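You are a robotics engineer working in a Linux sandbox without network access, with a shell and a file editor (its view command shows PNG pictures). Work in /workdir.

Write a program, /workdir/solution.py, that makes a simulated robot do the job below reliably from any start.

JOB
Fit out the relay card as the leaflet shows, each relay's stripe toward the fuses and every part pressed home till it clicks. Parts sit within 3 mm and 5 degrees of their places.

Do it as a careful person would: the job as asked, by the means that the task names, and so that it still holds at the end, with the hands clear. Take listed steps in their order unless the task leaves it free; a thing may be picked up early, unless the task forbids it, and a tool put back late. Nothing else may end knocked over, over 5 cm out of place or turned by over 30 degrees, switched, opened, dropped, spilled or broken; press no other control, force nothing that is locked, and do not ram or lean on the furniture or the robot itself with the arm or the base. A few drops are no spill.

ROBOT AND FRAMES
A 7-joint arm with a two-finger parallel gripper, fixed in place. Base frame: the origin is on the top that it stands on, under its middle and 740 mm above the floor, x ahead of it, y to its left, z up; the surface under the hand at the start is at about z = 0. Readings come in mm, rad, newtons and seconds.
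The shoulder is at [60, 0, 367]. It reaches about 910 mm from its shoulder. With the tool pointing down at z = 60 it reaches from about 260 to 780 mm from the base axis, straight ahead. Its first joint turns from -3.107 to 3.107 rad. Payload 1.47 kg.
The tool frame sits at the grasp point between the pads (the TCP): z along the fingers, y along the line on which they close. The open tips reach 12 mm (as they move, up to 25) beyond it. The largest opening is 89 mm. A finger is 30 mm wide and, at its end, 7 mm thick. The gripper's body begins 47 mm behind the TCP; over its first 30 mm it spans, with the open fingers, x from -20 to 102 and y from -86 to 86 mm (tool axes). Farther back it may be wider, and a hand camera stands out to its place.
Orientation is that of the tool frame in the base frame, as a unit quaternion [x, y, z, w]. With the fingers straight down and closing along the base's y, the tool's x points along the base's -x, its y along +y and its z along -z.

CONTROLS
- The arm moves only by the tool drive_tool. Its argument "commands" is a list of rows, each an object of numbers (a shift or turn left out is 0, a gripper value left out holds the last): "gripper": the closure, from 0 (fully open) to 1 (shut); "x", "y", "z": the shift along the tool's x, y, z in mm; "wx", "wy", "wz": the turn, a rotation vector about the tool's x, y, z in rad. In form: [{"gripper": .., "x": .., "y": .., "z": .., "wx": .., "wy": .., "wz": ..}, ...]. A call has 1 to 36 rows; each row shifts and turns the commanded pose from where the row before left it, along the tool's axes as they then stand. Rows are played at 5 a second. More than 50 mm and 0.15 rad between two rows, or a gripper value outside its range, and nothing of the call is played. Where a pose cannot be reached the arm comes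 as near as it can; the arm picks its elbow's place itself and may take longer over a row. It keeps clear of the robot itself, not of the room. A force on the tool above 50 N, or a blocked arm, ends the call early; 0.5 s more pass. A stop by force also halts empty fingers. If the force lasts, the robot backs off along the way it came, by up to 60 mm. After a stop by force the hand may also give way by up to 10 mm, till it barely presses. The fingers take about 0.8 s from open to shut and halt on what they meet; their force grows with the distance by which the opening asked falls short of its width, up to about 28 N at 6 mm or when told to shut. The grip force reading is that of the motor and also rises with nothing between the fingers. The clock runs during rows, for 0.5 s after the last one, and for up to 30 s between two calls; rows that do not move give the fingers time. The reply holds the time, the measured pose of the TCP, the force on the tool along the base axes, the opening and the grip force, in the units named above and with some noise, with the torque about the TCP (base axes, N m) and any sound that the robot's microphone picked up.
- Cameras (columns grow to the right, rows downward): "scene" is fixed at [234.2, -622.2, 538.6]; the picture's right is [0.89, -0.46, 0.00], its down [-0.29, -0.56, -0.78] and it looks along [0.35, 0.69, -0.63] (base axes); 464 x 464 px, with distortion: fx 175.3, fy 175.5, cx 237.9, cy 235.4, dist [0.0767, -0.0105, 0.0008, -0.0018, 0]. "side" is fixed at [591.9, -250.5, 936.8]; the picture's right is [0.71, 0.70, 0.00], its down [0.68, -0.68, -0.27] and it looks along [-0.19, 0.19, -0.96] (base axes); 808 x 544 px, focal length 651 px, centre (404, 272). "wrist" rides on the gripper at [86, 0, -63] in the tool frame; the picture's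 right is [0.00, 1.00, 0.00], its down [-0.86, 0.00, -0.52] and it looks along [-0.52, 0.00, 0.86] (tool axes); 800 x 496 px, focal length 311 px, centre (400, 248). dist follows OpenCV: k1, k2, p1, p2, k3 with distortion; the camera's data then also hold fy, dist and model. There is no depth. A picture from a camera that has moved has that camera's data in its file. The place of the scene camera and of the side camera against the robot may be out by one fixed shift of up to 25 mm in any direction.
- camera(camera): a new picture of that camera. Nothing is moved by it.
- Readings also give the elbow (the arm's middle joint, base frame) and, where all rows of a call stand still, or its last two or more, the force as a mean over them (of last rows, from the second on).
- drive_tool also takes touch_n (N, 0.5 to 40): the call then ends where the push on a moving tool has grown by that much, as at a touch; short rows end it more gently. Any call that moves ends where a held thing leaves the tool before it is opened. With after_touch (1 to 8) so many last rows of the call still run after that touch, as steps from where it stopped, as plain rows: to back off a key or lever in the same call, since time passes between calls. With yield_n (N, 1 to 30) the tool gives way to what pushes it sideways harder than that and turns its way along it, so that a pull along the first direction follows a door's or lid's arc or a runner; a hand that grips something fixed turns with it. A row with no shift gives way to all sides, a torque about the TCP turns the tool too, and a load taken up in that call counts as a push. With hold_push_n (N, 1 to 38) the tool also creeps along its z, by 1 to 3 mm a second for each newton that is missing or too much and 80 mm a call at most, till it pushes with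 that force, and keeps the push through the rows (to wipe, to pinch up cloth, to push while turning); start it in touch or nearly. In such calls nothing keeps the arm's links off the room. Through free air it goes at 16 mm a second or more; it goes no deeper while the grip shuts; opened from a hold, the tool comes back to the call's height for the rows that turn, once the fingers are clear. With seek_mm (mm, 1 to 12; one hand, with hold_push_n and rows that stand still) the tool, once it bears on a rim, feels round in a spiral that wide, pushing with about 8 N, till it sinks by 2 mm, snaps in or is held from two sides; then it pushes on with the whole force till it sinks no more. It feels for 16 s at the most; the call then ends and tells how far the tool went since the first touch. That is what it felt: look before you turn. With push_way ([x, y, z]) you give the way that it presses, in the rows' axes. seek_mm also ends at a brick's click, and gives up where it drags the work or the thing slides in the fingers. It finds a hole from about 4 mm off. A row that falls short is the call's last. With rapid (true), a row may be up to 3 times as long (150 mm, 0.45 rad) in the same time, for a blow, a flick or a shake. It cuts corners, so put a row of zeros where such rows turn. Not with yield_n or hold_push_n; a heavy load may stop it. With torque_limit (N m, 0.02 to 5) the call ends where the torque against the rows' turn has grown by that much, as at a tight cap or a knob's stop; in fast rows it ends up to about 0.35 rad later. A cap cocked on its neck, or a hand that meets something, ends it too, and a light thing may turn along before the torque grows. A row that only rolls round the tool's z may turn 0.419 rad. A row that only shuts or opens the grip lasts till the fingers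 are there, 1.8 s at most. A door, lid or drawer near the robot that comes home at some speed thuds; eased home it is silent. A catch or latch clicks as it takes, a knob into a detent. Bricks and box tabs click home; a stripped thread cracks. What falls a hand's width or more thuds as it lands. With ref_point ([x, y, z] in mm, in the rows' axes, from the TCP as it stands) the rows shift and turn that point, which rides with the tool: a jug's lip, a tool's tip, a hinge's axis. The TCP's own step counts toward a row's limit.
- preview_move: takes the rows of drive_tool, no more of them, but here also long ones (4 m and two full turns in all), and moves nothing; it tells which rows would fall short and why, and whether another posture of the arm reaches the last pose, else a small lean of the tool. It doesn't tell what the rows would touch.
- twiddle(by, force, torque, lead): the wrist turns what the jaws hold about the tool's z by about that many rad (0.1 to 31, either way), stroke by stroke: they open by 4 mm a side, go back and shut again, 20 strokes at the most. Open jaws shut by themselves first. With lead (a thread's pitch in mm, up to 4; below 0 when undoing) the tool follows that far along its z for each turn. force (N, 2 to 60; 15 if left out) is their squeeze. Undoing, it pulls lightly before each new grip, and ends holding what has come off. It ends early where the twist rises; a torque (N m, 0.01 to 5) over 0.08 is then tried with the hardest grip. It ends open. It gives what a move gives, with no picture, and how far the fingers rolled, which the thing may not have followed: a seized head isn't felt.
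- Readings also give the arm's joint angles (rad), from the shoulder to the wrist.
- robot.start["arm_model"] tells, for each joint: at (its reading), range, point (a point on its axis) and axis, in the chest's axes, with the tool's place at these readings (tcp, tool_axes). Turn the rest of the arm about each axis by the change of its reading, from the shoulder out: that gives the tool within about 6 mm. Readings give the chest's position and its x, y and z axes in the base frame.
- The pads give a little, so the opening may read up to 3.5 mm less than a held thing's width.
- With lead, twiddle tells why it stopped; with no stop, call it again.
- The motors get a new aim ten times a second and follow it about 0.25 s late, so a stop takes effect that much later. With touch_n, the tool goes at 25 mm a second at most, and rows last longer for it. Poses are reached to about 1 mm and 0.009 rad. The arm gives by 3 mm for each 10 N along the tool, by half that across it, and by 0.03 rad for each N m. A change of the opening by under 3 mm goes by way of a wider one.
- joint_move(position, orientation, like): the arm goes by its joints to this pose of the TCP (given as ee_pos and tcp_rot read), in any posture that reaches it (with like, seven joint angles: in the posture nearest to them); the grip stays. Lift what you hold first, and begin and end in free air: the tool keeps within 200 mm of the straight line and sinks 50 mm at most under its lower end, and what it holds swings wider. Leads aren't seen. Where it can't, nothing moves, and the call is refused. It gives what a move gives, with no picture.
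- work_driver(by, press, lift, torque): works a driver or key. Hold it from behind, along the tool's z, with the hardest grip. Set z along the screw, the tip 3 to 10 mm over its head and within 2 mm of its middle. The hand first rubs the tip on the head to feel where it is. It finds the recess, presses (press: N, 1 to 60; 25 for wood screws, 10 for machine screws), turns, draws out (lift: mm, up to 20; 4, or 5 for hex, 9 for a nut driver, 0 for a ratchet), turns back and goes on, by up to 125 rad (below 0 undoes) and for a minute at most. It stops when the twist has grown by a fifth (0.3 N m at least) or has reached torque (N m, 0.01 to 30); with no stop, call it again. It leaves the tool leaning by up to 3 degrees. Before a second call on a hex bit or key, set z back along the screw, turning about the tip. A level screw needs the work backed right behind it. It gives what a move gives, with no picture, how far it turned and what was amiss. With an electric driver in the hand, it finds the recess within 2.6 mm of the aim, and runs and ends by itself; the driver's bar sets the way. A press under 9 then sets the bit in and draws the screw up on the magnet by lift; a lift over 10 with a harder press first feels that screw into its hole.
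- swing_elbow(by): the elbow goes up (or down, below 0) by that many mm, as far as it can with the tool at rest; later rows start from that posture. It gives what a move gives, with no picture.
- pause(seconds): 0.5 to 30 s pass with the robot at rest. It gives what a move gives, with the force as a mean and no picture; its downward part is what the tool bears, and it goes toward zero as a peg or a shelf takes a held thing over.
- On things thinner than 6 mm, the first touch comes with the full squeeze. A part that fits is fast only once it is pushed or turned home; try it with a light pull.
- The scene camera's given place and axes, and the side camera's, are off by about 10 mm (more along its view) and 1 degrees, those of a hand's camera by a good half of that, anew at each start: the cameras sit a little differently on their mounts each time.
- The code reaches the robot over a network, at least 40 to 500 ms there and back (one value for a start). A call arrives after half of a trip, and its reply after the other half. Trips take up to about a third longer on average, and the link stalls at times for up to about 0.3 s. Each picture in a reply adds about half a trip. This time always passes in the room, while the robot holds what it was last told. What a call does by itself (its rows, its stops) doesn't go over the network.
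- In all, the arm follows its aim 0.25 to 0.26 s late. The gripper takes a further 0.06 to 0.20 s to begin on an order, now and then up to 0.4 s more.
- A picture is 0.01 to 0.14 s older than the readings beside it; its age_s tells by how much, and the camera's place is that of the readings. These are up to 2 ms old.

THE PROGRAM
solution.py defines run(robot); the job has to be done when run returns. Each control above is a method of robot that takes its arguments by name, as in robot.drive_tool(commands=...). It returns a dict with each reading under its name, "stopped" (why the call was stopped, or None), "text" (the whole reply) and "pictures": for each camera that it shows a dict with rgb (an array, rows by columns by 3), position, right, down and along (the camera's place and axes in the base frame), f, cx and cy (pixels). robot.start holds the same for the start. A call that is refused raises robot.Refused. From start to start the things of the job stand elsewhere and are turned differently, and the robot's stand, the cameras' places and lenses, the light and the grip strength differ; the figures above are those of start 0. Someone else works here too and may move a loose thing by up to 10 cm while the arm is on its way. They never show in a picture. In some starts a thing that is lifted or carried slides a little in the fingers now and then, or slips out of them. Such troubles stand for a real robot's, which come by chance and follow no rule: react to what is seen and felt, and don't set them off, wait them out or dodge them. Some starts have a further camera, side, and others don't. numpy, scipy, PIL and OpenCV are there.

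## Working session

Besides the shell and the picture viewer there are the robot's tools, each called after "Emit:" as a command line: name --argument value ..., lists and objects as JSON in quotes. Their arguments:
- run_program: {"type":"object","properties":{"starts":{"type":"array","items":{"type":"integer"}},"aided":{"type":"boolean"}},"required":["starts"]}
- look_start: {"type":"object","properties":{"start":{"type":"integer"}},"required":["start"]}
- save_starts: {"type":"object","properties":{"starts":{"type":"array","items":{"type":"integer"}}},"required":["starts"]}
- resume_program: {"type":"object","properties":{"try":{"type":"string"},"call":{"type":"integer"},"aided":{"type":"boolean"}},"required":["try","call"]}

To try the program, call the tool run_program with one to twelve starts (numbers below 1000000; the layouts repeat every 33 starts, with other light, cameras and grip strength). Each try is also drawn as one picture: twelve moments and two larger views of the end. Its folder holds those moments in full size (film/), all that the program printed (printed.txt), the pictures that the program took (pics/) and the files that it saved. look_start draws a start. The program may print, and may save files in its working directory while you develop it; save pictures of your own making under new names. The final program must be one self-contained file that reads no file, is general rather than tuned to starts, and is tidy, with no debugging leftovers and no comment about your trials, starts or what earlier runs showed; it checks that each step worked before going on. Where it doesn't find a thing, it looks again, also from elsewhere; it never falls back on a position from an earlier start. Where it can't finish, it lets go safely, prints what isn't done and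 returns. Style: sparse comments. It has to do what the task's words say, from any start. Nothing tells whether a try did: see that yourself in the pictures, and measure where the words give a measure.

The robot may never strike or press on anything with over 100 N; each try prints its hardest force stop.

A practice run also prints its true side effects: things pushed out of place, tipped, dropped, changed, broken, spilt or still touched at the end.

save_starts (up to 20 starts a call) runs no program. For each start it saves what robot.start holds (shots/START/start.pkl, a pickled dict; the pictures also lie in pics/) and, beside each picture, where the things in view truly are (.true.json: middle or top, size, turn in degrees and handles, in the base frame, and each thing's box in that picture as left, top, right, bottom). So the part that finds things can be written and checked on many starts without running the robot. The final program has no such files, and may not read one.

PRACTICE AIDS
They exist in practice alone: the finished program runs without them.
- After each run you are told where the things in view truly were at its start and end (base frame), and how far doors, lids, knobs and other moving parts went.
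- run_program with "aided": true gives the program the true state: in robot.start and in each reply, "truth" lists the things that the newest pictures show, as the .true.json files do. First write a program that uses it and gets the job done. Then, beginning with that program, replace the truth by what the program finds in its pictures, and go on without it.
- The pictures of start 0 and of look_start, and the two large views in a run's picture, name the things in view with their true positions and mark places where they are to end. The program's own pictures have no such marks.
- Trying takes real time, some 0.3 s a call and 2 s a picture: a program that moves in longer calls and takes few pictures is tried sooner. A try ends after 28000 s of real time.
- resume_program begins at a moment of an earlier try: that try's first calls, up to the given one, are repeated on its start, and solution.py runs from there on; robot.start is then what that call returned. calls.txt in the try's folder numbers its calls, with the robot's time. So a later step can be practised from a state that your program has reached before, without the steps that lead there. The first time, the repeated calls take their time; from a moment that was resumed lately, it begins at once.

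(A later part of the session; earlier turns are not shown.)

```bash
cd /workdir/dev && sh build.sh && python3 lint.py; wc -l src/*.py /workdir/solution.py; cat build.sh; cat x_debug.py; free -m
```

```text
1506 ../solution.py
unused run
   150 src/a_geom.py
   106 src/b_things.py
   237 src/c_arm.py
   359 src/d_see.py
   233 src/e_plan.py
   421 src/f_job.py
  1506 /workdir/solution.py
  3012 total
cd /workdir/dev; cat src/[a-f]_*.py $@ > ../solution.py; python3 -c "compile(open('/workdir/solution.py').read(),'s','exec')"; wc -l ../solution.py


import pickle, time, traceback, resource
LOG, TXT, DEPTH, T0 = [], open('trace.txt', 'w', buffering=1), [0], time.time()
np.set_printoptions(precision=1, suppress=True, linewidth=250)
def note(*a): print(' ' * DEPTH[0], *a, file=TXT)
def brief(x):
    if isinstance(x, Part): return x.name
    if isinstance(x, Plan): return 'Plan c%.1f w%d g%d tilt%.0f at%s way%s' % (x.cost, x.width, x.gap, np.degrees(lean(x.grip)), x.grip[:3, 3], x.way)
    if isinstance(x, np.ndarray) and x.shape == (4, 4): return 'T%s r%s' % (x[:3, 3], np.degrees(rotvec(x)))
    if isinstance(x, View): return 'V%d' % x.n
    if isinstance(x, Kind): return ''
    if isinstance(x, (list, tuple)): return '[' + ' '.join(brief(y) for y in x) + ']' if len(x) < 7 and not (len(x) and isinstance(x[0], tuple)) else '..'
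    if isinstance(x, (float, np.floating)): return '%.2f' % x
    return str(x)[:40] if not isinstance(x, (Job, Lookout, Scene, Arm)) else ''
def pack(x):
    if isinstance(x, Part): return ('part', x.name)
    if isinstance(x, View): return ('view', x.n)
    if isinstance(x, (list, tuple)): return [pack(y) for y in x]
    return x if isinstance(x, (np.ndarray, float, int, str, bool, np.generic)) else None
JOB = []
def state():
    s = JOB[0].scene if JOB else None
    return s and dict(card=s.card, board=s.board, leaflet=s.leaflet, parts={p.name: (p.pose, p.home) for p in s.parts}, mount=JOB[0].eye.mount, white=JOB[0].eye.white)
def trace(owner, name, enter=True):
    f = owner[name] if isinstance(owner, dict) else getattr(owner, name)
    def g(*a, **k):
        t = time.time(); head = name + ' ' + ' '.join(brief(x) for x in a)
        rec = dict(f=name, args=pack(a), state=state()); LOG.append(rec)
        if enter: note(head)
        DEPTH[0] += 1
        try:
            r = f(*a, **k)
        except Exception as e:
            note('!!', name, repr(e)); raise
        finally:
            DEPTH[0] -= 1
        rec['out'] = pack(r)
        if r is not None or not enter: note('=' + name if enter else head, '->', brief(r), '%.0fs' % (time.time() - t))
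        return r
    owner.__setitem__(name, g) if isinstance(owner, dict) else setattr(owner, name, g)
for n in 'pick let_go set_down insert drive_home press attempt make_room'.split(): trace(Job, n)
for n in 'orient survey hunt locate inspect seek_card'.split(): trace(Lookout, n)
for n in 'follow_card confirm seated'.split(): trace(Lookout, n, False)
for n in 'plan misfit'.split(): trace(Scene, n, False)
for n in 'in_hand search find_board find_leaflet agreement'.split(): trace(globals(), n, False)
_rate = rate
def rate(shape, poses, views, sigma, *a):
    r = _rate(shape, poses, views, sigma, *a)
    if sigma == 1. and sys._getframe(1).f_code.co_name not in ('judge', 'rate', '<listcomp>'): note('rate', ' '.join('%.2f' % x for x in r))
    return r
import sys
_snap, VIEWS = Lookout.snap, []
def snap(self):
    v = _snap(self); v.n = len(VIEWS); VIEWS.append(dict(hand=v.hand, gap=self.arm.gap, picture=LAST[0], call=N[0])); note('snap V%d call %d' % (v.n, N[0])); return v
Lookout.snap = snap
View.n = -1
LAST, N = [None], [0]
class Spy:
    def __init__(s, r): s.r, s.start, s.Refused = r, r.start, r.Refused
    def __getattr__(s, name):
        def f(**k):
            if time.time() - T0 > 3000: raise RuntimeError('DEV TIME CAP')
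            try: r = getattr(s.r, name)(**k)
            except s.Refused as e: note('REFUSED', name, e, np.round(JOB[0].arm.q, 2).tolist(), np.round(k.get('like', []), 2).tolist()); raise
            N[0] += 1
            if name == 'camera':
                LAST[0] = dict(r['pictures']['wrist']); LAST[0]['rgb'] = None; LAST[0]['truth'] = r.get('truth')
                if r.get('heard'): note('HEARD', r['heard'])
            else:
                LOG.append(dict(f=name, args=k, out={a: b for a, b in r.items() if a not in ('text', 'truth', 'pictures')}, n=N[0]))
                if r['stopped'] or r.get('heard') or r['ee_pos'][2] < 90 or 'touch_n' in k:
                    note('#%d' % N[0], name[:5], 'n%d' % len(k.get('commands', [])), k.get('touch_n', ''), np.array(r['ee_pos']), 'F', np.array(r['contact_force']), 'g', r['finger_gap'], r['grasp_force'], (r['stopped'] or '').replace('stopped in row ', '@').replace('the force on the tool changed by as much as was asked', 'touch').split(';')[0][:60], r.get('heard') or '')
            return r
        return f
_fit = Job.fit
def fit(self, part):
    if hasattr(part, 'gave'): raise Trouble('gave up before')
    try: _fit(self, part)
    except Trouble as why:
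        print('GAVE UP', why); note('GAVE UP', why); part.gave = True
        if sum(hasattr(p, 'gave') for p in self.scene.parts) > 1: raise
        part.home, part.pose = True, self.scene.card @ part.seat
Job.fit = fit
_run, _init = run, Job.__init__
def init(self, robot): _init(self, robot); JOB.append(self)
Job.__init__ = init
def run(robot):
    try:
        _run(Spy(robot))
    except Exception:
        traceback.print_exc(file=TXT); print(traceback.format_exc()[-700:])
    finally:
        pickle.dump(dict(log=LOG, views=VIEWS, start=robot.start, end=state()), open('log.pkl', 'wb'))
        print('calls', N[0], 'views', len(VIEWS), 'real %.0f cpu %.0f' % (time.time() - T0, time.process_time()), 'MB', resource.getrusage(0).ru_maxrss // 1024)
               total        used        free      shared  buff/cache   available
Mem:            3987         338        3530          13         338        3648
Swap:              0           0           0
```

```bash
cd /workdir/dev && cat src/a_geom.py src/b_things.py src/c_arm.py
```

```text
"""Fits out the relay card: finds each part with the hand camera, picks it up and presses it home."""
import collections
import contextlib
import functools
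import itertools

import cv2
import numpy as np
from scipy.optimize import least_squares
from scipy.spatial.transform import Rotation as Rot

X, Y, Z = EYE = np.eye(3)
CORNERS = np.array(list(itertools.product((-1, 1), repeat=3)))


class Trouble(Exception):
    """A step did not work out."""


class Unreachable(Trouble):
    """The arm has no way to a pose."""


# ---------------------------------------------------------------- geometry (mm, rad; poses are 4 x 4)

def unit(v):
    return v / (norm(v)[..., None] + 1e-12)


def norm(v):
    return np.sqrt((np.asarray(v) ** 2).sum(-1))


def frame(R=EYE, p=(0, 0, 0)):
    R, p = np.asarray(R, float), np.asarray(p, float)
    T = np.zeros(np.broadcast_shapes(R.shape[:-2], p.shape[:-1]) + (4, 4))
    T[..., :3, :3], T[..., :3, 3], T[..., 3, 3] = R, p, 1
    return T


def rot(v):
    v = np.array(v, float)
    return Rot.from_rotvec(v.reshape(-1, 3)).as_matrix().reshape(v.shape + (3,))


def rotvec(T):
    return Rot.from_matrix(T[..., :3, :3].reshape(-1, 3, 3)).as_rotvec().reshape(T.shape[:-2] + (3,))


def flat(x, y, z, yaw):
    x, y, z, yaw = np.broadcast_arrays(x, y, z, yaw)
    return frame(rot(yaw[..., None] * Z), np.stack([x, y, z], -1))


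def inv(T):
    R = T[..., :3, :3].swapaxes(-1, -2)
    return frame(R, -(R @ T[..., :3, 3:])[..., 0])


def carry(T, P):
    """Points [n, 3] through one pose or many; laid out by coordinate in memory, which is much faster."""
    return (T[..., :3, :3] @ P.swapaxes(-1, -2) + T[..., :3, 3:]).swapaxes(-1, -2)


def at(T, p):
    return T[..., :3, :3] @ np.asarray(p, float) + T[..., :3, 3]


def shifted(T, d):
    return frame(T[..., :3, :3], T[..., :3, 3] + d)


def nudged(T, step):
    """T shifted by step[:3] and turned about its origin by step[3:], along the outer axes."""
    return frame(rot(step[..., 3:]) @ T[..., :3, :3], T[..., :3, 3] + step[..., :3])


def grid(*axes):
    return np.stack(np.meshgrid(*axes, indexing='ij'), -1).reshape(-1, len(axes))


def box(x, y, z):
    """A box as (middle, half size); a single number stands for the range -n..n."""
    lo, hi = np.array([(-v, v) if np.isscalar(v) else sorted(v) for v in (x, y, z)], float).T
    return np.array([(lo + hi) / 2, (hi - lo) / 2])


def block(x, y, wide, long, z):
    return box((x - wide / 2, x + wide / 2), (y - long / 2, y + long / 2), z)


def corners(boxes):
    return np.concatenate([c + CORNERS * h for c, h in boxes])


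def distance(P, solids):
    """Signed distance from points to the nearest of the solids, a list of (pose, boxes)."""
    best = np.full(P.shape[:-1], 1e4)
    for T, boxes in solids:
        Q = (P - T[:3, 3]) @ T[:3, :3]
        for c, h in boxes:
            d = np.abs(Q - c) - h
            best = np.minimum(best, norm(np.maximum(d, 0)) + np.minimum(d.max(-1), 0))
    return best


def separation(R, t, a, b):
    """Widest separating gap between a box of half size a and boxes of half size b posed by R, t."""
    A = np.abs(R)
    gap = np.maximum((np.abs(t) - a - A @ b).max(1), (np.abs((t[:, None] @ R)[:, 0]) - b - a @ A).max(1))
    n, m = [1, 2, 0], [2, 0, 1]
    across = np.abs(t[:, m, None] * R[:, n] - t[:, n, None] * R[:, m])
    across -= a[n, None] * A[:, m] + a[m, None] * A[:, n] + b[n] * A[:, :, m] + b[m] * A[:, :, n]
    length = np.sqrt(np.maximum(1 - R * R, 1e-9))
    return np.maximum(gap, np.where(length > .05, across / length, -1e4).max((1, 2)))


def clearance(poses, boxes, solids, cap=8.):
    """For each pose, the least gap (up to cap) between the boxes riding on it and the solids."""
    best = np.full(len(poses), cap)
    for T, others in solids:
        local = inv(T) @ poses
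        R, spread = local[:, :3, :3], np.abs(local[:, :3, :3])
        for c, h in boxes:
            middle, extent = at(local, c), spread @ h
            for oc, oh in others:
                i = np.flatnonzero((np.abs(middle - oc) - extent - oh).max(1) < best)
                if len(i):
                    best[i] = np.minimum(best[i], separation(R[i], middle[i] - oc, oh, h))
    return best


def facing(P, normals, eye):
    """The cosines under which surface points [n, 3] show from eyes [..., 3]."""
    far = np.sqrt((eye * eye).sum(-1, keepdims=True) - 2 * eye @ P.T + (P * P).sum(1))
    return (eye @ normals.T - (P * normals).sum(1)) / far


def hidden(P, eye, solids):
    """Whether the solids stand between the points [..., n, 3] and the eyes."""
    out = np.zeros(np.broadcast_shapes(P.shape, eye.shape)[:-1], bool)
    for T, boxes in solids:
        start = carry(inv(T), P).astype(np.float32)
        step = 1 / (carry(inv(T), np.atleast_2d(eye)) - start + 1e-6).astype(np.float32)
        size = np.abs(step)
        for c, h in np.float32(boxes):
            mid, half = (c - start) * step, size * (h - .2)
            enter, leave = (mid - half).max(-1), (mid + half).min(-1)
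            out |= (enter < leave) & (leave > 0) & (enter < 1)
    return out


# ---------------------------------------------------------------- the things

BODY, DARK, METAL, OTHER = range(4)


class Shape:
    """Boxes and flat marks as the camera sees them, sampled along their edges and over their faces."""

    def __init__(self, pieces, step=2., bevel=0.):
        self.pieces = pieces
        self.boxes = [b for b, _ in pieces if b[1].min() > 0]
        self.middle = pieces[0][0][0]
        edges, skin = [], []
        for n, ((c, h), paint) in enumerate(pieces):
            spots = [np.linspace(-s, s, int(2 * s / step) + 2) for s in h]
            spots = [(s[1:] + s[:-1]) / 2 for s in spots]
            sides = [(-1, 1) if h[i] else (np.sign(c[i] - self.middle[i]),) for i in range(3)]
            for i, j, k in (0, 1, 2), (1, 2, 0), (2, 0, 1):
                for a, b in itertools.product(sides[j], sides[k]) if h[i] > 1 else ():
                    u, v = a * EYE[j], b * EYE[k]
                    faces = np.r_[u if h[k] else v, v if h[j] else u]
                    edges += [np.r_[c + (u + v) * h + s * EYE[i], EYE[i], faces, 2 * h[i] / len(spots[i]), n]
                              for s in spots[i]]
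                for a in sides[i] if h[j] * h[k] and paint != OTHER else ():
                    cells = grid(spots[j], spots[k])
                    skin += [np.r_[c + a * h * EYE[i] + s @ EYE[[j, k]], a * EYE[i], 4 * h[j] * h[k] / len(cells), paint]
                             for s in cells]
        edges, skin = np.asfortranarray(edges), np.reshape(skin, (-1, 8))
        self.edge, self.along, self.face, self.flank = np.split(edges[:, :12], 4, 1)
        self.length, self.bevel = edges[:, 12], bevel * (edges[:, 13] == 0)
        marked = distance(skin[:, :3], [(frame(), [b for b, _ in pieces if b[1].min() == 0])]) < .4
        skin = np.asfortranarray(skin[~marked | (skin[:, 7] != BODY)])
        self.skin, self.normal, self.area, self.paint = skin[:, :3], skin[:, 3:6], skin[:, 6], skin[:, 7].astype(int)

    def outline(self, eye):
        """The edge points as they show from eyes [..., 3] in the shape's own frame, and which do show."""
        a, b = facing(self.edge, self.face, eye), facing(self.edge, self.flank, eye)
        crease = (a > 0) & (b > 0)
        u, v = np.where(crease, 1, np.abs(b)), np.where(crease, 1, np.abs(a))
        u, v = (self.bevel * (w / np.sqrt(u * u + v * v + 1e-12) - 1) for w in (u, v))
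        P = self.edge.T + u[..., None, :] * self.face.T + v[..., None, :] * self.flank.T
        return P.swapaxes(-1, -2), np.where(crease, np.minimum(a, b), np.maximum(a, b)) > .12


class Kind:
    """A sort of part. Its origin is in the middle of its body, and its legs point down."""

    def __init__(self, size, legs, paint, marks, bevel, symmetric):
        self.half = np.array(size) / 2
        pieces = [(block(0, 0, size[0], size[1], (0, size[2])), BODY)] + [(b, paint) for b in legs] + marks
        pieces = [(b - [self.half * Z, 0 * Z], paint) for b, paint in pieces]
        self.shape, self.rough = Shape(pieces, 1.6, bevel), Shape(pieces[:1], 5, bevel)
        self.boxes = self.shape.boxes
        self.legs = -corners(legs)[:, 2].min()
        self.turns = flat(0, 0, 0, [0, np.pi][:1 + symmetric])
        alike = [R for R in Rot.create_group('O').as_matrix() if norm(np.abs(R) @ self.half - self.half) < 2.5]
        self.alike = frame([R for R in alike if not symmetric or R[:, 0].sum() > 0])


def terminal(long, poles):
    ys = (np.arange(poles) - (poles - 1) / 2) * 5.08
    marks = [(block(x, y, 0, 3.3, (4.2, 9.2)), DARK) for x in (-7.5, 7.5) for y in ys]
    marks += [(block(0, y, 3.4, 3.4, (18, 18)), METAL) for y in ys]
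    return Kind((15, long, 18), [block(0, 0, 10, long - 2.2, (-8, 0))], BODY, marks, .7, True)


def pins(thick, wide, z):
    return [block(x, y, *((wide, thick) if x + y == 16 else (thick, wide)), z) for x in (-8, 8) for y in (-8, 8)]


def blades(thick, wide, z):
    return [block(0, y, thick, wide, z) for y in (-8, 8)]


RELAY = Kind((28, 28, 26), pins(1.1, 6, (-10, 0)), METAL, [(box(12, (-12.8, -7.8), (26, 26)), DARK)], 1.2, False)
FUSE = Kind((9, 29, 21), blades(.6, 8, (-12, 0)), METAL, [], .9, True)
SHORT, LONG = terminal(24, 4), terminal(34, 6)

# Each kind's socket: width, length, height above the table, and its openings.
SOCKETS = {RELAY: (31.5, 31.5, 41, pins(3.8, 8.8, (0, 0))), FUSE: (13.6, 35.7, 41, blades(4, 10.8, (0, 0))),
           SHORT: (16, 28.2, 37, [box(5.4, 11.1, 0)]), LONG: (16, 38.2, 37, [box(5.4, 16.1, 0)])}

# The leaflet's steps, with each part's place on the card: x runs along the rows, y from the fuses to the relays.
STEPS = [('orange relay', RELAY, 'orange', -65, 30), ('blue relay', RELAY, 'blue', 0, 30),
         ('white relay', RELAY, 'white', 65, 30), ('red fuse', FUSE, 'red', -82, -30),
         ('yellow fuse', FUSE, 'yellow', -46, -30), ('green fuse', FUSE, 'green', -10, -30),
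         ('short terminal block', SHORT, 'grey', 34, -30), ('long terminal block', LONG, 'green', 78, -30)]


def socket(kind, x, y):
    wide, long, top, openings = SOCKETS[kind]
    return [block(x, y, wide, long, (27, top))] + [b + [(x, y, top), 0 * Z] for b in openings]


def fixture(boxes, step):
    return Shape([(b, OTHER) for b in boxes], step)


CARD = fixture([block(0, -.55, 225, 134.9, (10, 18.7)), block(0, -.6, 210, 120.1, (25.7, 26.9))]
               + [b for _, kind, _, x, y in STEPS for b in socket(kind, x, y)], 3.5)
ROUGH_CARD = fixture(CARD.boxes, 11)
BOARD = fixture([block(0, 34.5, 640, 280, (0, 9))] + [block(x, -34, 24, 44, (9, 23)) for x in (160, 215, 270)], 6)
SLOPE = frame(rot(-.535 * X))
LEAFLET = fixture([box(210, (0, 1), (0, 303))] + [box((x, x + 100), 0, (12, 143)) for x in range(-200, 200, 100)], 6)


# ---------------------------------------------------------------- the arm

OPEN = 88.7
SAFE = 105
BASE = [(frame(), [box((-175, 141), (-132, 217), (66, 101)), box((-140, 100), (-95, 180), (0, 70)),
                   block(60, 0, 140, 140, (100, 440)), block(-110, 173, 110, 110, (100, 1200))])]


def reach(gap):
    """How far the finger tips stand beyond the TCP."""
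    return np.sqrt(55 ** 2 - (gap / 2 - 8.5) ** 2) - 30


def fingers(gap, shut=None):
    """The fingers' boxes in the tool frame, with the room they sweep as they shut."""
    shut = gap if shut is None else shut
    tip, back = max(reach(gap), reach(shut)), min(reach(gap), reach(shut))
    steps = ((7, back - 7, tip), (13, back - 24, tip - 6.5), (22, back - 42, tip - 23), (34, back - 72, tip - 40))
    return [box(15, (s * gap / 2, s * (gap / 2 + t)), (a, b)) for s in (-1, 1) for t, a, b in steps]


def palm(gap):
    wide = max(52, gap / 2 + 42)
    return [box(21, wide, (-80, -45)), box(39, wide, (-160, -76)), box((20, 103), 27, (-115, -46))]


class Kinematics:
    LINKS = np.array([110, 75, 65, 65, 65, 75, 50, 50, 50])

    def __init__(self, start):
        model = start['arm_model']
        chest = frame(np.array(start['chest axes']).T, start['chest position'])
        self.rest = np.array(model['at'])
        self.low, self.high = np.array(model['range']).T + [[.1], [-.1]]
        self.high[3] -= .15
        self.point = carry(chest, np.array(model['point']))
        self.axis = unit(np.array(model['axis']) @ chest[:3, :3].T)
        self.tool = chest @ frame(Rot.from_matrix(np.array(model['tool_axes']).T).as_matrix(), model['tcp'])

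    def forward(self, q):
        """Tool poses, joint points and Jacobians for rows of joint angles."""
        R, t, points, axes = np.tile(EYE, (len(q), 1, 1)), np.zeros((len(q), 3)), [], []
        for p, a, d in zip(self.point, self.axis, (q - self.rest).T[..., None, None]):
            points.append(R @ p + t)
            axes.append(R @ a)
            K = np.cross(EYE, a)
            R = R @ (EYE + np.sin(d) * K + (1 - np.cos(d)) * (K @ K))
            t = points[-1] - R @ p
        T, points, axes = frame(R, t) @ self.tool, np.stack(points, 1), np.stack(axes, 1)
        J = np.concatenate([np.cross(axes, T[:, None, :3, 3] - points) / 300, axes], 2)
        return T, points, J.swapaxes(1, 2)

    def follow(self, goals, q, rounds=12, relax=0):
        """Joint angles near q that reach the goals, and whether they do so away from singular postures."""
        for i in range(rounds + 1):
            T, _, J = self.forward(q)
            miss = np.hstack([(goals - T)[:, :3, 3] / 300, rotvec(goals @ inv(T))])
            JJ = J @ J.swapaxes(1, 2)
            if i == rounds:
                return q, (norm(miss) < .004) & (np.linalg.eigvalsh(JJ)[:, 0] > .06 ** 2)
            drift = np.zeros_like(q)
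            if i < relax:
                drift = .3 * (np.clip(q, self.low + .3, self.high - .3) - q)
                drift[:, 2] -= .25 * q[:, 2]
            rest = miss[..., None] - J @ drift[..., None]
            step = drift + (J.swapaxes(1, 2) @ np.linalg.solve(JJ + 2e-3 * np.eye(6), rest))[..., 0]
            q = np.clip(q + step / np.maximum(1, 2 * np.abs(step).max(1, keepdims=True)), self.low, self.high)

    def room(self, q, solids):
        """Gap between the arm's links and the solids."""
        T, P, _ = self.forward(q)
        balls = [P[:, 3] + s * (P[:, 5] - P[:, 3]) for s in np.linspace(0, 1, 6)]
        balls += [at(T, -d * Z) for d in (170, 210, 255)]
        gaps = distance(np.stack(balls, 1), solids) - self.LINKS
        return gaps[:, 1:].min(1)

    def rises(self, T, q):
        """Whether the tool can go straight up from T, in a posture near q."""
        return self.follow(shifted(T, Z * [[0], [45], [90]]), np.tile(q, (3, 1)))[1].all()

    def solve(self, goals, solids):
        """The most natural posture for each goal and its cost, which is infinite out of reach."""
        wrists = grid([-1.2, 1.2], [.9], [-2.1, 0, 2.1])
        n, goals = len(wrists), np.repeat(goals, len(wrists), 0)
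        centre = at(goals, -200 * Z) - self.point[0]
        q = np.zeros((len(goals), 7))
        q[:, 0], q[:, 1], q[:, 3] = np.arctan2(centre[:, 1], centre[:, 0]), .3, 2
        q[:, 4:] = np.tile(wrists, (len(goals) // n, 1))
        q, ok = self.follow(goals, q, 28, 20)
        cramped = np.maximum(0, .35 - np.minimum(q - self.low, self.high - q)).sum(1)
        cost = 1.5 * np.abs(q[:, 2]) + .3 * np.abs(q[:, 4]) + 6 * cramped + 2 * np.maximum(0, 1 - q[:, 3])
        cost = np.where(ok & (self.room(q, solids) > 5), cost, np.inf).reshape(-1, n)
        return q.reshape(-1, n, 7)[np.arange(len(cost)), cost.argmin(1)], cost.min(1)


class Arm:
    """Moves the tool and keeps track of the commanded pose, on which the rows of drive_tool build."""

    def __init__(self, robot):
        self.robot, self.now = robot, robot.start
        self.kin = Kinematics(robot.start)
        self.aim = self.pose
        self.load = []
        self.clicked = False

    @property
    def pose(self):
        return frame(Rot.from_quat(self.now['tcp_rot']).as_matrix(), self.now['ee_pos'])

    @property
    def q(self):
        return np.array(self.now['joint angles'])

    @property
    def gap(self):
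        return self.now['finger_gap']

    @property
    def force(self):
        return np.array(self.now.get('mean force', self.now['contact_force']))

    @property
    def miss(self):
        return at(self.pose, 30 * Z) - at(self.aim, 30 * Z)

    @property
    def boxes(self):
        return fingers(self.gap) + palm(self.gap) + self.load

    def listen(self, reply):
        self.clicked |= any(sound in str(reply.get('heard')) for sound in ('snap', 'click'))

    def call(self, name, **args):
        try:
            self.now = getattr(self.robot, name)(**args)
        except self.robot.Refused as why:
            raise Unreachable(f'a move was refused: {why}') from None
        self.listen(self.now)
        return self.now['stopped']

    def check(self, stopped):
        if self.load and self.gap < 4:
            raise Trouble('it has slipped out of the fingers')
        if stopped:
            raise Trouble(stopped)

    def line(self, goal, step=40., gap=None, still=0, **guard):
        """Goes straight to the goal; returns why it stopped short, if it did."""
        start = self.aim
        shift, turn = (goal - start)[:3, 3], rotvec(inv(start) @ goal)
        n = int(np.ceil(max(norm(shift) / step, norm(turn) / .14, 1)))
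        rows = [dict(zip(('x', 'y', 'z', 'wx', 'wy', 'wz'), map(float, np.r_[shift @ R, turn] / n)))
                for R in start[:3, :3] @ rot(np.arange(n)[:, None] / n * turn)]
        if gap is not None:
            rows[0]['gripper'] = float(np.clip(1 - gap / OPEN, 0, 1))
        rows += [{'x': 0.}] * still
        for i in range(0, len(rows), 36):
            stopped = self.call('drive_tool', commands=rows[i:i + 36], **guard)
            if stopped:
                self.aim = self.pose
                if "row's line" in stopped:
                    done = np.clip((self.aim - start)[:3, 3] @ shift / (shift @ shift + 1e-9), 0, 1)
                    self.aim = frame(start[:3, :3] @ rot(done * turn), start[:3, 3] + done * shift)
                return stopped
        self.aim = goal
        return None

    def must(self, goal, step=40., **how):
        self.check(self.line(goal, step, **how))

    def trim(self):
        """Allows for the lasting share of what the finger tips miss, in the moves to come."""
        self.aim = shifted(self.aim, .6 * self.miss)

    def settle(self, goal, step=4., **guard):
        """Goes to a goal close by as exactly as the arm can."""
        for _ in range(3):
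            self.trim()
            self.must(goal, step, still=1, **guard)
            if norm(self.miss[:2]) < .9:
                return

    def grip(self, gap):
        return self.line(self.aim, gap=gap, still=4)

    def raised(self, T, height=SAFE):
        return shifted(T, Z * max(0, height - carry(T, corners(self.boxes))[:, 2].min()))

    def rise(self):
        for _ in range(2):
            if self.raised(self.aim, SAFE - 3)[2, 3] > self.aim[2, 3]:
                self.line(self.raised(self.aim), 25)

    def route(self, start, end, solids):
        """Joint waypoints from start to end that keep clear of the solids."""
        def gaps(q):
            return np.minimum(clearance(self.kin.forward(q)[0], self.boxes, solids, 25.), self.kin.room(q, solids))

        need = min(20, gaps(np.array([start, end])).min() - 1.5)
        rng = np.random.default_rng(0)
        middle = (start + end) / 2
        vias = middle + rng.normal(size=(150, 7)) * [.3, .4, .1, .4, .4, .4, .5] * rng.random((150, 1)) * 1.6
        vias = np.clip(np.vstack([middle, vias[np.argsort(norm(vias - middle))]]), self.kin.low, self.kin.high)
        for via in [middle] + list(vias[gaps(vias) > need]):
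            if gaps(np.vstack([np.linspace(start, via, 25), np.linspace(via, end, 25)])).min() > need:
                way = []
                for a, b in [(start, end)] if via is middle else [(start, via), (via, end)]:
                    n = int(np.ceil((np.abs(b - a) / [.9, 1, 1, 1.2, 1.8, 1.8, 3]).max() + 1e-6))
                    way += list(np.linspace(a, b, n + 1)[1:])
                return way
        raise Unreachable('there is no free way')

    def swing(self, q, T=None, halvings=4):
        """Goes to the posture by the joints; what the robot refuses as a whole, it may do in halves."""
        T = self.kin.forward(q[None])[0][0] if T is None else T
        try:
            stopped = self.call('joint_move', position=T[:3, 3].tolist(), like=q.tolist(),
                                orientation=Rot.from_matrix(T[:3, :3]).as_quat().tolist())
        except Unreachable:
            if not halvings:
                raise
            self.swing((self.q + q) / 2, None, halvings - 1)
            return self.swing(q, T, halvings - 1)
        self.aim = self.pose if stopped else T
        self.check(stopped)

    def travel(self, goal, q, solids):
        """Lifts the hand over the work, swings it across and lowers it to the goal."""
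        self.rise()
        top = self.raised(goal)
        q = self.kin.follow(top[None], q[None])[0][0]
        for via in self.route(self.q, q, solids + [(frame(), [box(2000, 2000, (-50, 62))])])[:-1]:
            self.swing(via)
        self.swing(q, top)
        self.must(goal, 20, still=1)
```

```bash
cd /workdir/dev && cat src/d_see.py
```

```text
# ---------------------------------------------------------------- seeing

# Hue, its tolerance and the least saturation of the coloured parts.
HUES = {'orange': (23, 11, .55), 'blue': (224, 13, .42), 'red': (358, 13, .25), 'yellow': (48, 9, .45),
        'green': (134, 20, .28)}


def sample(image, uv, how=cv2.INTER_LINEAR):
    """The image at the pixel positions; zero outside it."""
    n = uv[..., 0].size
    spots = np.zeros((2, n // 512 + 1, 512), np.float32)
    spots.reshape(2, -1)[:, :n] = np.moveaxis(uv, -1, 0).reshape(2, n).clip(-9, 9999)
    values = cv2.remap(image, *spots, how).reshape((-1,) + image.shape[2:])
    return values[:n].reshape(uv.shape[:-1] + image.shape[2:])


def permille(image):
    return (1000 * image).astype(np.int16)


def blur(image, sigma):
    return cv2.GaussianBlur(image.astype(np.float32), (0, 0), sigma)


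def whiteness(rgb):
    """The colour cast, from the brighter and paler pixels."""
    px = rgb[::4, ::4].reshape(-1, 3) + 1.
    px = px[(px.min(1) >= np.percentile(px.min(1), 60)) & (px.max(1) <= max(250, np.percentile(px.max(1), 80)))]
    return np.median(px / px.mean(1, keepdims=True), 0)


class View:
    """A picture with its camera, and the hand's pose and opening if the camera rides on it."""

    def __init__(self, picture, white=None):
        self.white = whiteness(picture['rgb']) if white is None else white
        self.rgb = blur(picture['rgb'] / self.white, .6)
        axes = Rot.from_matrix(np.array([picture['right'], picture['down'], picture['along']]).T).as_matrix()
        self.pose = frame(axes, picture['position'])
        self.f = np.array([picture['f'], picture.get('fy', picture['f'])])
        self.centre = np.array([picture['cx'], picture['cy']]) - .5
        self.bend = picture.get('dist', (0, 0))[:2]
        self.hand, self.blinds, self.edges, self.painted = None, [], {}, {}

    @property
    def eye(self):
        return self.pose[:3, 3]

    def project(self, P):
        Q = carry(inv(self.pose), P)
        u = Q[..., :2] / np.maximum(Q[..., 2:], 1e-3)
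        if any(self.bend):
            r = np.minimum((u * u).sum(-1, keepdims=True), 4)
            u = u * (1 + self.bend[0] * r + self.bend[1] * r * r)
        return u * self.f + self.centre

    def shows(self, P, solids=(), border=5):
        uv = self.project(P)
        inside = ((uv > border) & (uv < np.array(self.rgb.shape[1::-1]) - 1 - border)).all(-1)
        return inside & ~hidden(P, self.eye, self.blinds + list(solids))

    def free(self, solids):
        """A mask of the pixels in which neither the fingers nor the solids hide the table."""
        h, w = self.rgb.shape[:2]
        uv = grid(np.arange(2, h, 5), np.arange(2, w, 5))[:, ::-1]
        rays = np.c_[(uv - self.centre) / self.f, np.ones(len(uv))] @ self.pose[:3, :3].T
        ground = self.eye + rays * (10 - self.eye[2]) / np.minimum(rays[:, 2:], -.05)
        free = ~hidden(ground, self.eye, self.blinds + solids).reshape(len(range(2, h, 5)), -1)
        return cv2.erode(cv2.resize(free.astype(np.float32), (w, h)), np.ones((5, 5)))

    def lines(self, sigma):
        """Thin edges as vectors of twice their direction, spread out by sigma; in thousandths."""
        if not self.edges:
            tone = np.sqrt(self.rgb + 4)
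            gx, gy = (cv2.Sobel(tone, cv2.CV_32F, *d, scale=1 / 8) for d in ((1, 0), (0, 1)))
            cos, sin = sum(cv2.split(gx * gx - gy * gy)), 2 * sum(cv2.split(gx * gy))
            size, way = np.sqrt(np.hypot(cos, sin)), np.arctan2(sin, cos) / 2
            thin = cv2.Canny(permille(size * np.cos(way)), permille(size * np.sin(way)), 60, 110, L2gradient=True) > 0
            scale = thin * np.minimum(size / .35, 1) / (size * size + 1e-9)
            self.edges[0] = permille(np.dstack([cos * scale, sin * scale]))
        if sigma not in self.edges:
            self.edges[sigma] = (blur(self.edges[0], sigma) * 2.5 * sigma).astype(np.int16)
        return self.edges[sigma]

    def paints(self, colour):
        """How far each pixel looks like the part's body, a dark mark or metal, from -1000 to 1000."""
        tone = HUES.get(colour)
        if tone not in self.painted:
            hue, full, value = cv2.split(cv2.cvtColor(self.rgb, cv2.COLOR_RGB2HSV))
            rich = full * value / (value + 8)
            pale = np.minimum((.17 - rich) * 14, self.odd * 1.3 - .3)
            if tone:
                middle, wide, least = tone
                body = np.minimum(3 - 3 * np.abs((hue - middle + 180) % 360 - 180) / wide, (rich - least) * 10)
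            else:
                body = np.minimum(pale, (value - 35) / 15)
            around = cv2.dilate(blur(value, 1.5), np.ones((9, 9)))
            dark = np.minimum((.6 - value / (around + 1)) * 6, (110 - value) / 20)
            brass = np.minimum(3 - np.abs(hue - 42) / 5, (rich - .45) * 8)
            self.painted = {tone: permille(np.dstack([body, dark, np.maximum(brass, pale)]).clip(-1, 1))}
        return self.painted[tone]

    def odd(self):
        """How far each pixel differs from its surroundings, from 0 to 1."""
        small = np.clip(self.rgb[::4, ::4], 0, 255).astype(np.uint8)
        ground = cv2.resize(cv2.medianBlur(small, 27), self.rgb.shape[1::-1]).astype(np.float32)
        return np.minimum(np.sqrt(sum(cv2.split(np.log((self.rgb + 10) / (ground + 10)) ** 2))) / .3, 1)


def rate(shape, poses, views, sigma, colour=None, solids=None):
    """How well each pose explains the views' edges and colours; about 1 for each when it does fully."""
    total, own, batch = np.zeros(len(poses)), [(frame(), shape.boxes)], 20000 // len(shape.edge)
    if len(poses) > batch:
        return np.concatenate([rate(shape, poses[i:i + batch], views, sigma, colour, solids)
                               for i in range(0, len(poses), batch)])
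    for v in views:
        eye = at(inv(poses), v.eye)
        P, shown = shape.outline(eye)
        if solids is not None:
            shown &= ~hidden(P, eye[:, None], own) & v.shows(carry(poses, P), solids)
        uv = v.project(carry(poses, P))
        x, y = np.moveaxis(v.project(carry(poses, P + shape.along)) - uv, -1, 0)
        cos, sin = np.moveaxis(sample(v.lines(sigma), uv), -1, 0) / 1000
        square = x * x + y * y + 1e-12
        match, weight = (cos * (y * y - x * x) - 2 * sin * x * y) / square, shown * np.sqrt(square) * shape.length
        total += (weight * np.minimum(match, 1)).sum(1) / (weight.sum(1) + 20)
        if colour:
            weight, P = shape.area * np.maximum(0, facing(shape.skin, shape.normal, eye)), carry(poses, shape.skin)
            if solids is not None:
                weight *= ~hidden(shape.skin, eye[:, None], own) & v.shows(P, solids)
            match = sample(v.paints(colour), v.project(P))[:, np.arange(len(shape.paint)), shape.paint] / 1000
            total += (weight * match) @ np.where(shape.paint == DARK, 3, 1) / (shape.area.sum() / 4)
    return total / max(len(views), 1)


def climb(poses, score, spread, rounds=8, tries=16, shrink=.78):
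    """Improves each pose by random steps; returns the poses, best first, with their scores."""
    rng, n = np.random.default_rng(1), len(poses)
    for i in range(rounds):
        steps = rng.normal(size=(n, tries, 6)) * spread * shrink ** i * (rng.random((n, tries, 6)) < .6)
        steps[:, 0] = 0
        trial = nudged(poses[:, None], steps)
        scores = score(trial.reshape(-1, 4, 4)).reshape(n, tries)
        poses = trial[np.arange(n), scores.argmax(1)]
    order = np.argsort(-scores.max(1))
    return poses[order], scores.max(1)[order]


def measure(shape, T, view, radius, shown):
    """Finds the shape's edges in the view, to a fraction of a pixel.

    Returns the edge points, the gradient of their miss in space, the miss in pixels and a weight.
    """
    P, front = shape.outline(at(inv(T), view.eye))
    P, along = carry(T, P)[shown & front], shape.along[shown & front] @ T[:3, :3].T
    uv = view.project(P)
    way = unit(view.project(P + along) - uv)
    normal, s = way[:, ::-1] * [-1, 1], np.arange(-radius - 1, radius + 1.01, .5)
    across = uv[:, None] + normal[:, None] * s[:, None]
    profile = sum(sample(view.rgb, across + k * way[:, None], cv2.INTER_CUBIC) for k in (-1.3, 0, 1.3)) / 3
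    slope, s = norm(profile[:, 2:] - profile[:, :-2]), s[2:-2]
    a, b, c = slope[:, :-2], slope[:, 1:-1], slope[:, 2:]
    merit = ((b >= a) & (b > c) & (b > 3)) * np.minimum(b, 35) * np.exp(-(s / radius) ** 2)
    best = np.arange(len(P)), merit.argmax(1)
    miss = (s + .25 * (a - c) / np.minimum(a - 2 * b + c, -1e-6))[best]
    depth = (P - view.eye) @ view.pose[:3, 2]
    pull = np.c_[normal * view.f, -(normal * (uv - view.centre)).sum(1)] @ view.pose[:3, :3].T / depth[:, None]
    return P, pull, miss, (merit[best] > 0) * np.minimum(b[best] / 15, 1)


def in_sight(shape, T, view, solids):
    return view.shows(carry(T, shape.edge), list(solids) + [(T, shape.boxes)])


def refine(shape, T, views, solids=(), radii=(4, 3, 2, 2, 1.5, 1.5), slack=(9, 9, 9, .3, .3, .3), axes=EYE):
    """Fits the pose to the edges; slack is how far it may well be from T, along and about the axes."""
    shown, first = [in_sight(shape, T, v, solids) for v in views], T
    turn = np.kron(np.eye(2), axes)
    prior = turn @ np.diag(np.array(slack, float) ** -2) @ turn.T
    for radius in radii:
        found = [measure(shape, T, v, radius, s) for v, s in zip(views, shown)]
        P, pull, miss, weight = map(np.concatenate, zip(*found))
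        J = np.c_[pull, np.cross(P - T[:3, 3], pull)]
        gone, step = np.r_[(T - first)[:3, 3], rotvec(T @ inv(first))], np.zeros(6)
        for _ in range(4):
            A = J.T * weight / (1 + ((miss - J @ step) * 4 / radius) ** 2)
            step = np.linalg.solve(A @ J + prior, A @ miss - prior @ gone)
        T = nudged(T, step)
    return T


def search(kind, colour, guess, views, solids, spread=3., known=None):
    """The pose of a part near the guessed place, its rating, and that of the best different pose."""
    rng, n = np.random.default_rng(2), 1500
    rests = rot([0 * Z, X * np.pi / 2, Y * np.pi / 2])[rng.integers(3, size=n)]
    tilts = rng.normal(size=(n, 3)) * [1, 1, 0] * rng.choice([0, 0, .2, .6], (n, 1))
    tries = frame(rot(tilts) @ rot(rng.random((n, 1)) * np.pi * Z) @ rests, guess + rng.normal(size=(n, 3)) * spread)
    grain = min(3., round(3 * views[0].f[0] / norm(views[0].eye - guess)) / 2 + .5)
    tries = tries[np.argsort(-rate(kind.rough, tries, views, grain, colour))[:20]]
    tries = climb(tries, lambda T: rate(kind.rough, T, views, grain, colour), [2.5] * 3 + [.2] * 3, 6, 12)[0]
    tries = climb(tries[:8], lambda T: rate(kind.rough, T, views, 1.2, colour), [1] * 3 + [.08] * 3, 5, 12)[0]
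    bodies = []
    for T in tries:
        if len(bodies) < 3 and all(mismatch(T @ kind.turns[:, None] @ kind.alike, B).min() > 4 for B in bodies):
            bodies.append(T)
    solids = nearby(solids, guess)
    tries = np.concatenate([T @ kind.alike for T in bodies] + ([] if known is None else [known[None]]))
    tries = tries[np.argsort(-rate(kind.shape, tries, views, 1.5, colour, solids))[:5]]
    tries = np.array([refine(kind.shape, T, views, solids, (3, 2, 2, 1.5, 1.5)) for T in tries])
    scores = judge(kind, colour, tries, views, solids)
    best = tries[scores.argmax()]
    return best, scores.max(), scores[mismatch(tries[:, None] @ kind.turns, best).min(1) > 8].max(initial=0)


def judge(kind, colour, poses, views, solids):
    """The rating of each pose, less a share if the part would hover or be sunk in something."""
    gap = clearance(poses, kind.boxes, solids)
    plugged = (poses[:, 2, 2] > .98) & (poses[:, 2, 3] > 42)
    gap = np.where(plugged, np.maximum(gap, clearance(poses, kind.boxes[:1], solids, 0.)), gap)
    return rate(kind.shape, poses, views, 1., colour, solids) - np.maximum(0, np.maximum(-gap - 1.5, gap / 2 - 1)) / 10


def mismatch(A, B):
    """How far apart two poses of a part are, a turn counted at 15 mm from its middle."""
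    return norm((A - B)[..., :3, 3]) + 15 * norm(rotvec(A @ inv(B)))


def nearest(views, place):
    return sorted((v for v in views if v.shows(place[None], BASE, 20)[0]), key=lambda v: norm(v.eye - place))[:3]


def nearby(solids, place, within=70):
    """Those boxes of the solids that come near the place."""
    kept = [(T, [b for b in boxes if distance(place, [(T, [b])]) < within]) for T, boxes in solids]
    return [s for s in kept if s[1]]


def sight(card, view, solids):
    """The card's pose as one view has it, sought widely around the given one."""
    steps = grid(*[np.arange(-24, 25, 6)] * 2, np.arange(-36, 37, 12), [-.035, 0, .035])
    tries = nudged(card, np.c_[steps[:, :3] @ view.pose[:3, :3].T, steps[:, 3:] * Z])
    tries = tries[np.argsort(-rate(ROUGH_CARD, tries, [view], 3.))[:12]]
    tries = climb(tries, lambda T: rate(ROUGH_CARD, T, [view], 2.), [3, 3, 5, .02, .02, .02], 6)[0][:4]
    tries = np.array([refine(CARD, T, [view], solids) for T in tries])
    return tries[rate(CARD, tries, [view], 1.).argmax()]


def calibrate(card, mount, views, solids):
    """The card's pose and the camera's true mount, from views in which the hand is turned differently."""
    marks = corners(CARD.boxes[:3])
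    seen = [carry(inv(v.pose) @ sight(card, v, solids), marks) for v in views]

    def apart(x):
        return np.ravel([carry(v.hand @ mount @ nudged(frame(), x[6:]), s) - carry(nudged(card, x[:6]), marks)
                         for v, s in zip(views, seen)])

    x = np.zeros(12)
    for loss in 'soft_l1', 'cauchy':
        x = least_squares(apart, x, loss=loss, x_scale=[50, 50, 50, 1, 1, 1] * 2).x
    card, mount = flat(*nudged(card, x[:6])[:3, 3], rotvec(nudged(card, x[:6]))[2]), mount @ nudged(frame(), x[6:])
    damping = np.diag([1, 1, 1, 1e12, 1e12, 1] + [1] * 6) * .01
    for radius in 4, 3, 2, 2, 1.5, 1.5, 1.5:
        rows = []
        for v in views:
            v.pose = v.hand @ mount
            P, pull, miss, weight = measure(CARD, card, v, radius, in_sight(CARD, card, v, solids))
            R = v.pose[:3, :3]
            rows.append(np.c_[pull, np.cross(P - card[:3, 3], pull), -pull @ R, -np.cross(P - v.eye, pull) @ R, miss, weight])
        rows = np.vstack(rows)
        J, miss, weight, step = rows[:, :12], rows[:, 12], rows[:, 13], np.zeros(12)
        for _ in range(4):
            A = J.T * weight / (1 + ((miss - J @ step) * 4 / radius) ** 2)
            step = np.linalg.solve(A @ J + damping, A @ miss)
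        card, mount = nudged(card, step[:6]), mount @ nudged(frame(), step[6:])
    for v in views:
        v.pose = v.hand @ mount
    return card, mount


def agreement(shape, T, view, solids):
    """The share of the shape's edges in sight that the view shows just where they should be."""
    _, _, miss, weight = measure(shape, T, view, 3, in_sight(shape, T, view, solids))
    return ((np.abs(miss) < .7) * weight).sum() / (weight.sum() + 10)


def find_leaflet(card, views):
    """The leaflet's pose, by its outline and its ruled lines, and how well that fits."""
    x, y = grid(np.arange(-150, 151, 4), np.arange(170, 240, 4)).T
    tries = card @ flat(x, y, 0, 0) @ SLOPE
    tries = tries[np.argsort(-rate(LEAFLET, tries, views, 3.))[:8]]
    tries, scores = climb(tries, lambda T: rate(LEAFLET, T, views, 1.5), [3, 3, 0, 0, 0, .02])
    return tries[0], scores[0]


def spot(colour, views, places, solids, most, alone=False):
    """The likeliest of the places [heights, rows, columns, 3] for a part of this colour, best first.

    With alone, the colour counts only where it stands out from its surroundings.
    """
    votes, weights = 0, .4
    for v in views:
        free = v.free(solids)
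        like = np.maximum(v.paints(colour)[..., 0], 0) / np.float32(1000) * (v.odd if alone else 1)
        if colour not in HUES:
            lines = v.lines(0) * free[..., None] / 1000
            like = np.minimum(like * 2, 1) * np.minimum((blur(norm(lines), 4) - norm(blur(lines, 4))) / .07, 1)
        seen = np.array([blur(sample(np.dstack([like * free, free]), v.project(layer)), 1.6) for layer in places])
        votes, weights = votes + seen[..., 0], weights + seen[..., 1]
    votes, found = votes / weights, []
    while len(found) < most and votes.max() > .1:
        found.append(places[np.unravel_index(votes.argmax(), votes.shape)])
        votes[norm((places - found[-1])[..., :2]) < 26] = 0
    return found


def find_board(views):
    """Where the blue board with the card on it lies, roughly, and how well that fits (up to 1)."""
    cell, n = 6, 400
    ground = (grid(np.arange(n), np.arange(n), [n / 2 + 2]) - n / 2) * cell
    blue = 0
    for v in views:
        r, g, b = np.log(v.rgb + 8).transpose(2, 0, 1)
        score = np.where(b - g > .36, -1, np.clip(np.minimum((b - r - .17) * 10, (b - g + .02) * 20), -1, 1))
        blue = blue + sample(score.astype(np.float32), v.project(ground)).reshape(n, n) / len(views)
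    spots = (grid(np.arange(141), np.arange(141), [70]) - 70) * cell
    best = None, -1
    for yaw in np.radians(np.arange(0, 360, 3)):
        x, y, _ = (spots @ rot(yaw * Z)).T
        mask = np.where((abs(x) < 312) & (abs(y - 35) < 132), 1., -1. * (abs(x) < 350) * (abs(y - 35) < 170))
        mask[(abs(x) < 113) & (abs(y) < 68)] = -1.5
        fit = cv2.matchTemplate(blue, (mask / np.abs(mask).sum()).reshape(141, 141).astype(np.float32), cv2.TM_CCORR)
        i, j = np.unravel_index(fit.argmax(), fit.shape)
        if fit[i, j] > best[1]:
            best = flat((i + 70 - n / 2) * cell, (j + 70 - n / 2) * cell, 0, yaw), fit[i, j]
    return best


def in_hand(kind, colour, grip, view, down):
    """The grip as the view shows it, or None if the part isn't held like that at all.

    One view hardly shows the distance, so the part is taken to slide mostly along down, in the tool frame.
    """
    axes = np.array([np.cross(Y, unit(down)), Y, unit(down)]).T
    across = .1 + 3 * (1 - norm(down))
    steps = grid([-6, -3, 0, 3, 6], [0], np.arange(-6, 15, 1.5), [0], np.arange(-.6, .61, .1), [0])
    tries = view.hand @ nudged(grip, np.c_[steps[:, :3] @ axes.T, steps[:, 3:]])
    doubt = np.abs(steps) @ [.008 / (.1 + across), 0, .004, 0, .3, 0]
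    best = np.argsort(doubt - rate(kind.rough, tries, [view], 2.5, colour))[:60]
    best = best[np.argsort(doubt[best] - rate(kind.shape, tries[best], [view], 2., colour, []))[:4]]
    axes = view.hand[:3, :3] @ axes
    fits = [refine(kind.shape, view.hand @ grip, [view], [], (3, 2, 1.5), (.1, .2, .2, .005, .01, .005), axes)]
    fits += [refine(kind.shape, T, [view], slack=(across, .2, 1, .005, .1, .005), axes=axes) for T in tries[best]]
    fits, place = np.array(fits), at(view.hand, grip[:3, 3])
    deeper = np.abs((fits[:, :3, 3] - place) @ unit(place - view.eye))
    scores = rate(kind.shape, fits, [view], 1., colour, []) - np.r_[-.1, doubt[best]] - .06 * min(across, 1) * deeper
    return inv(view.hand) @ fits[scores.argmax()] if scores.max() > .3 else None
```

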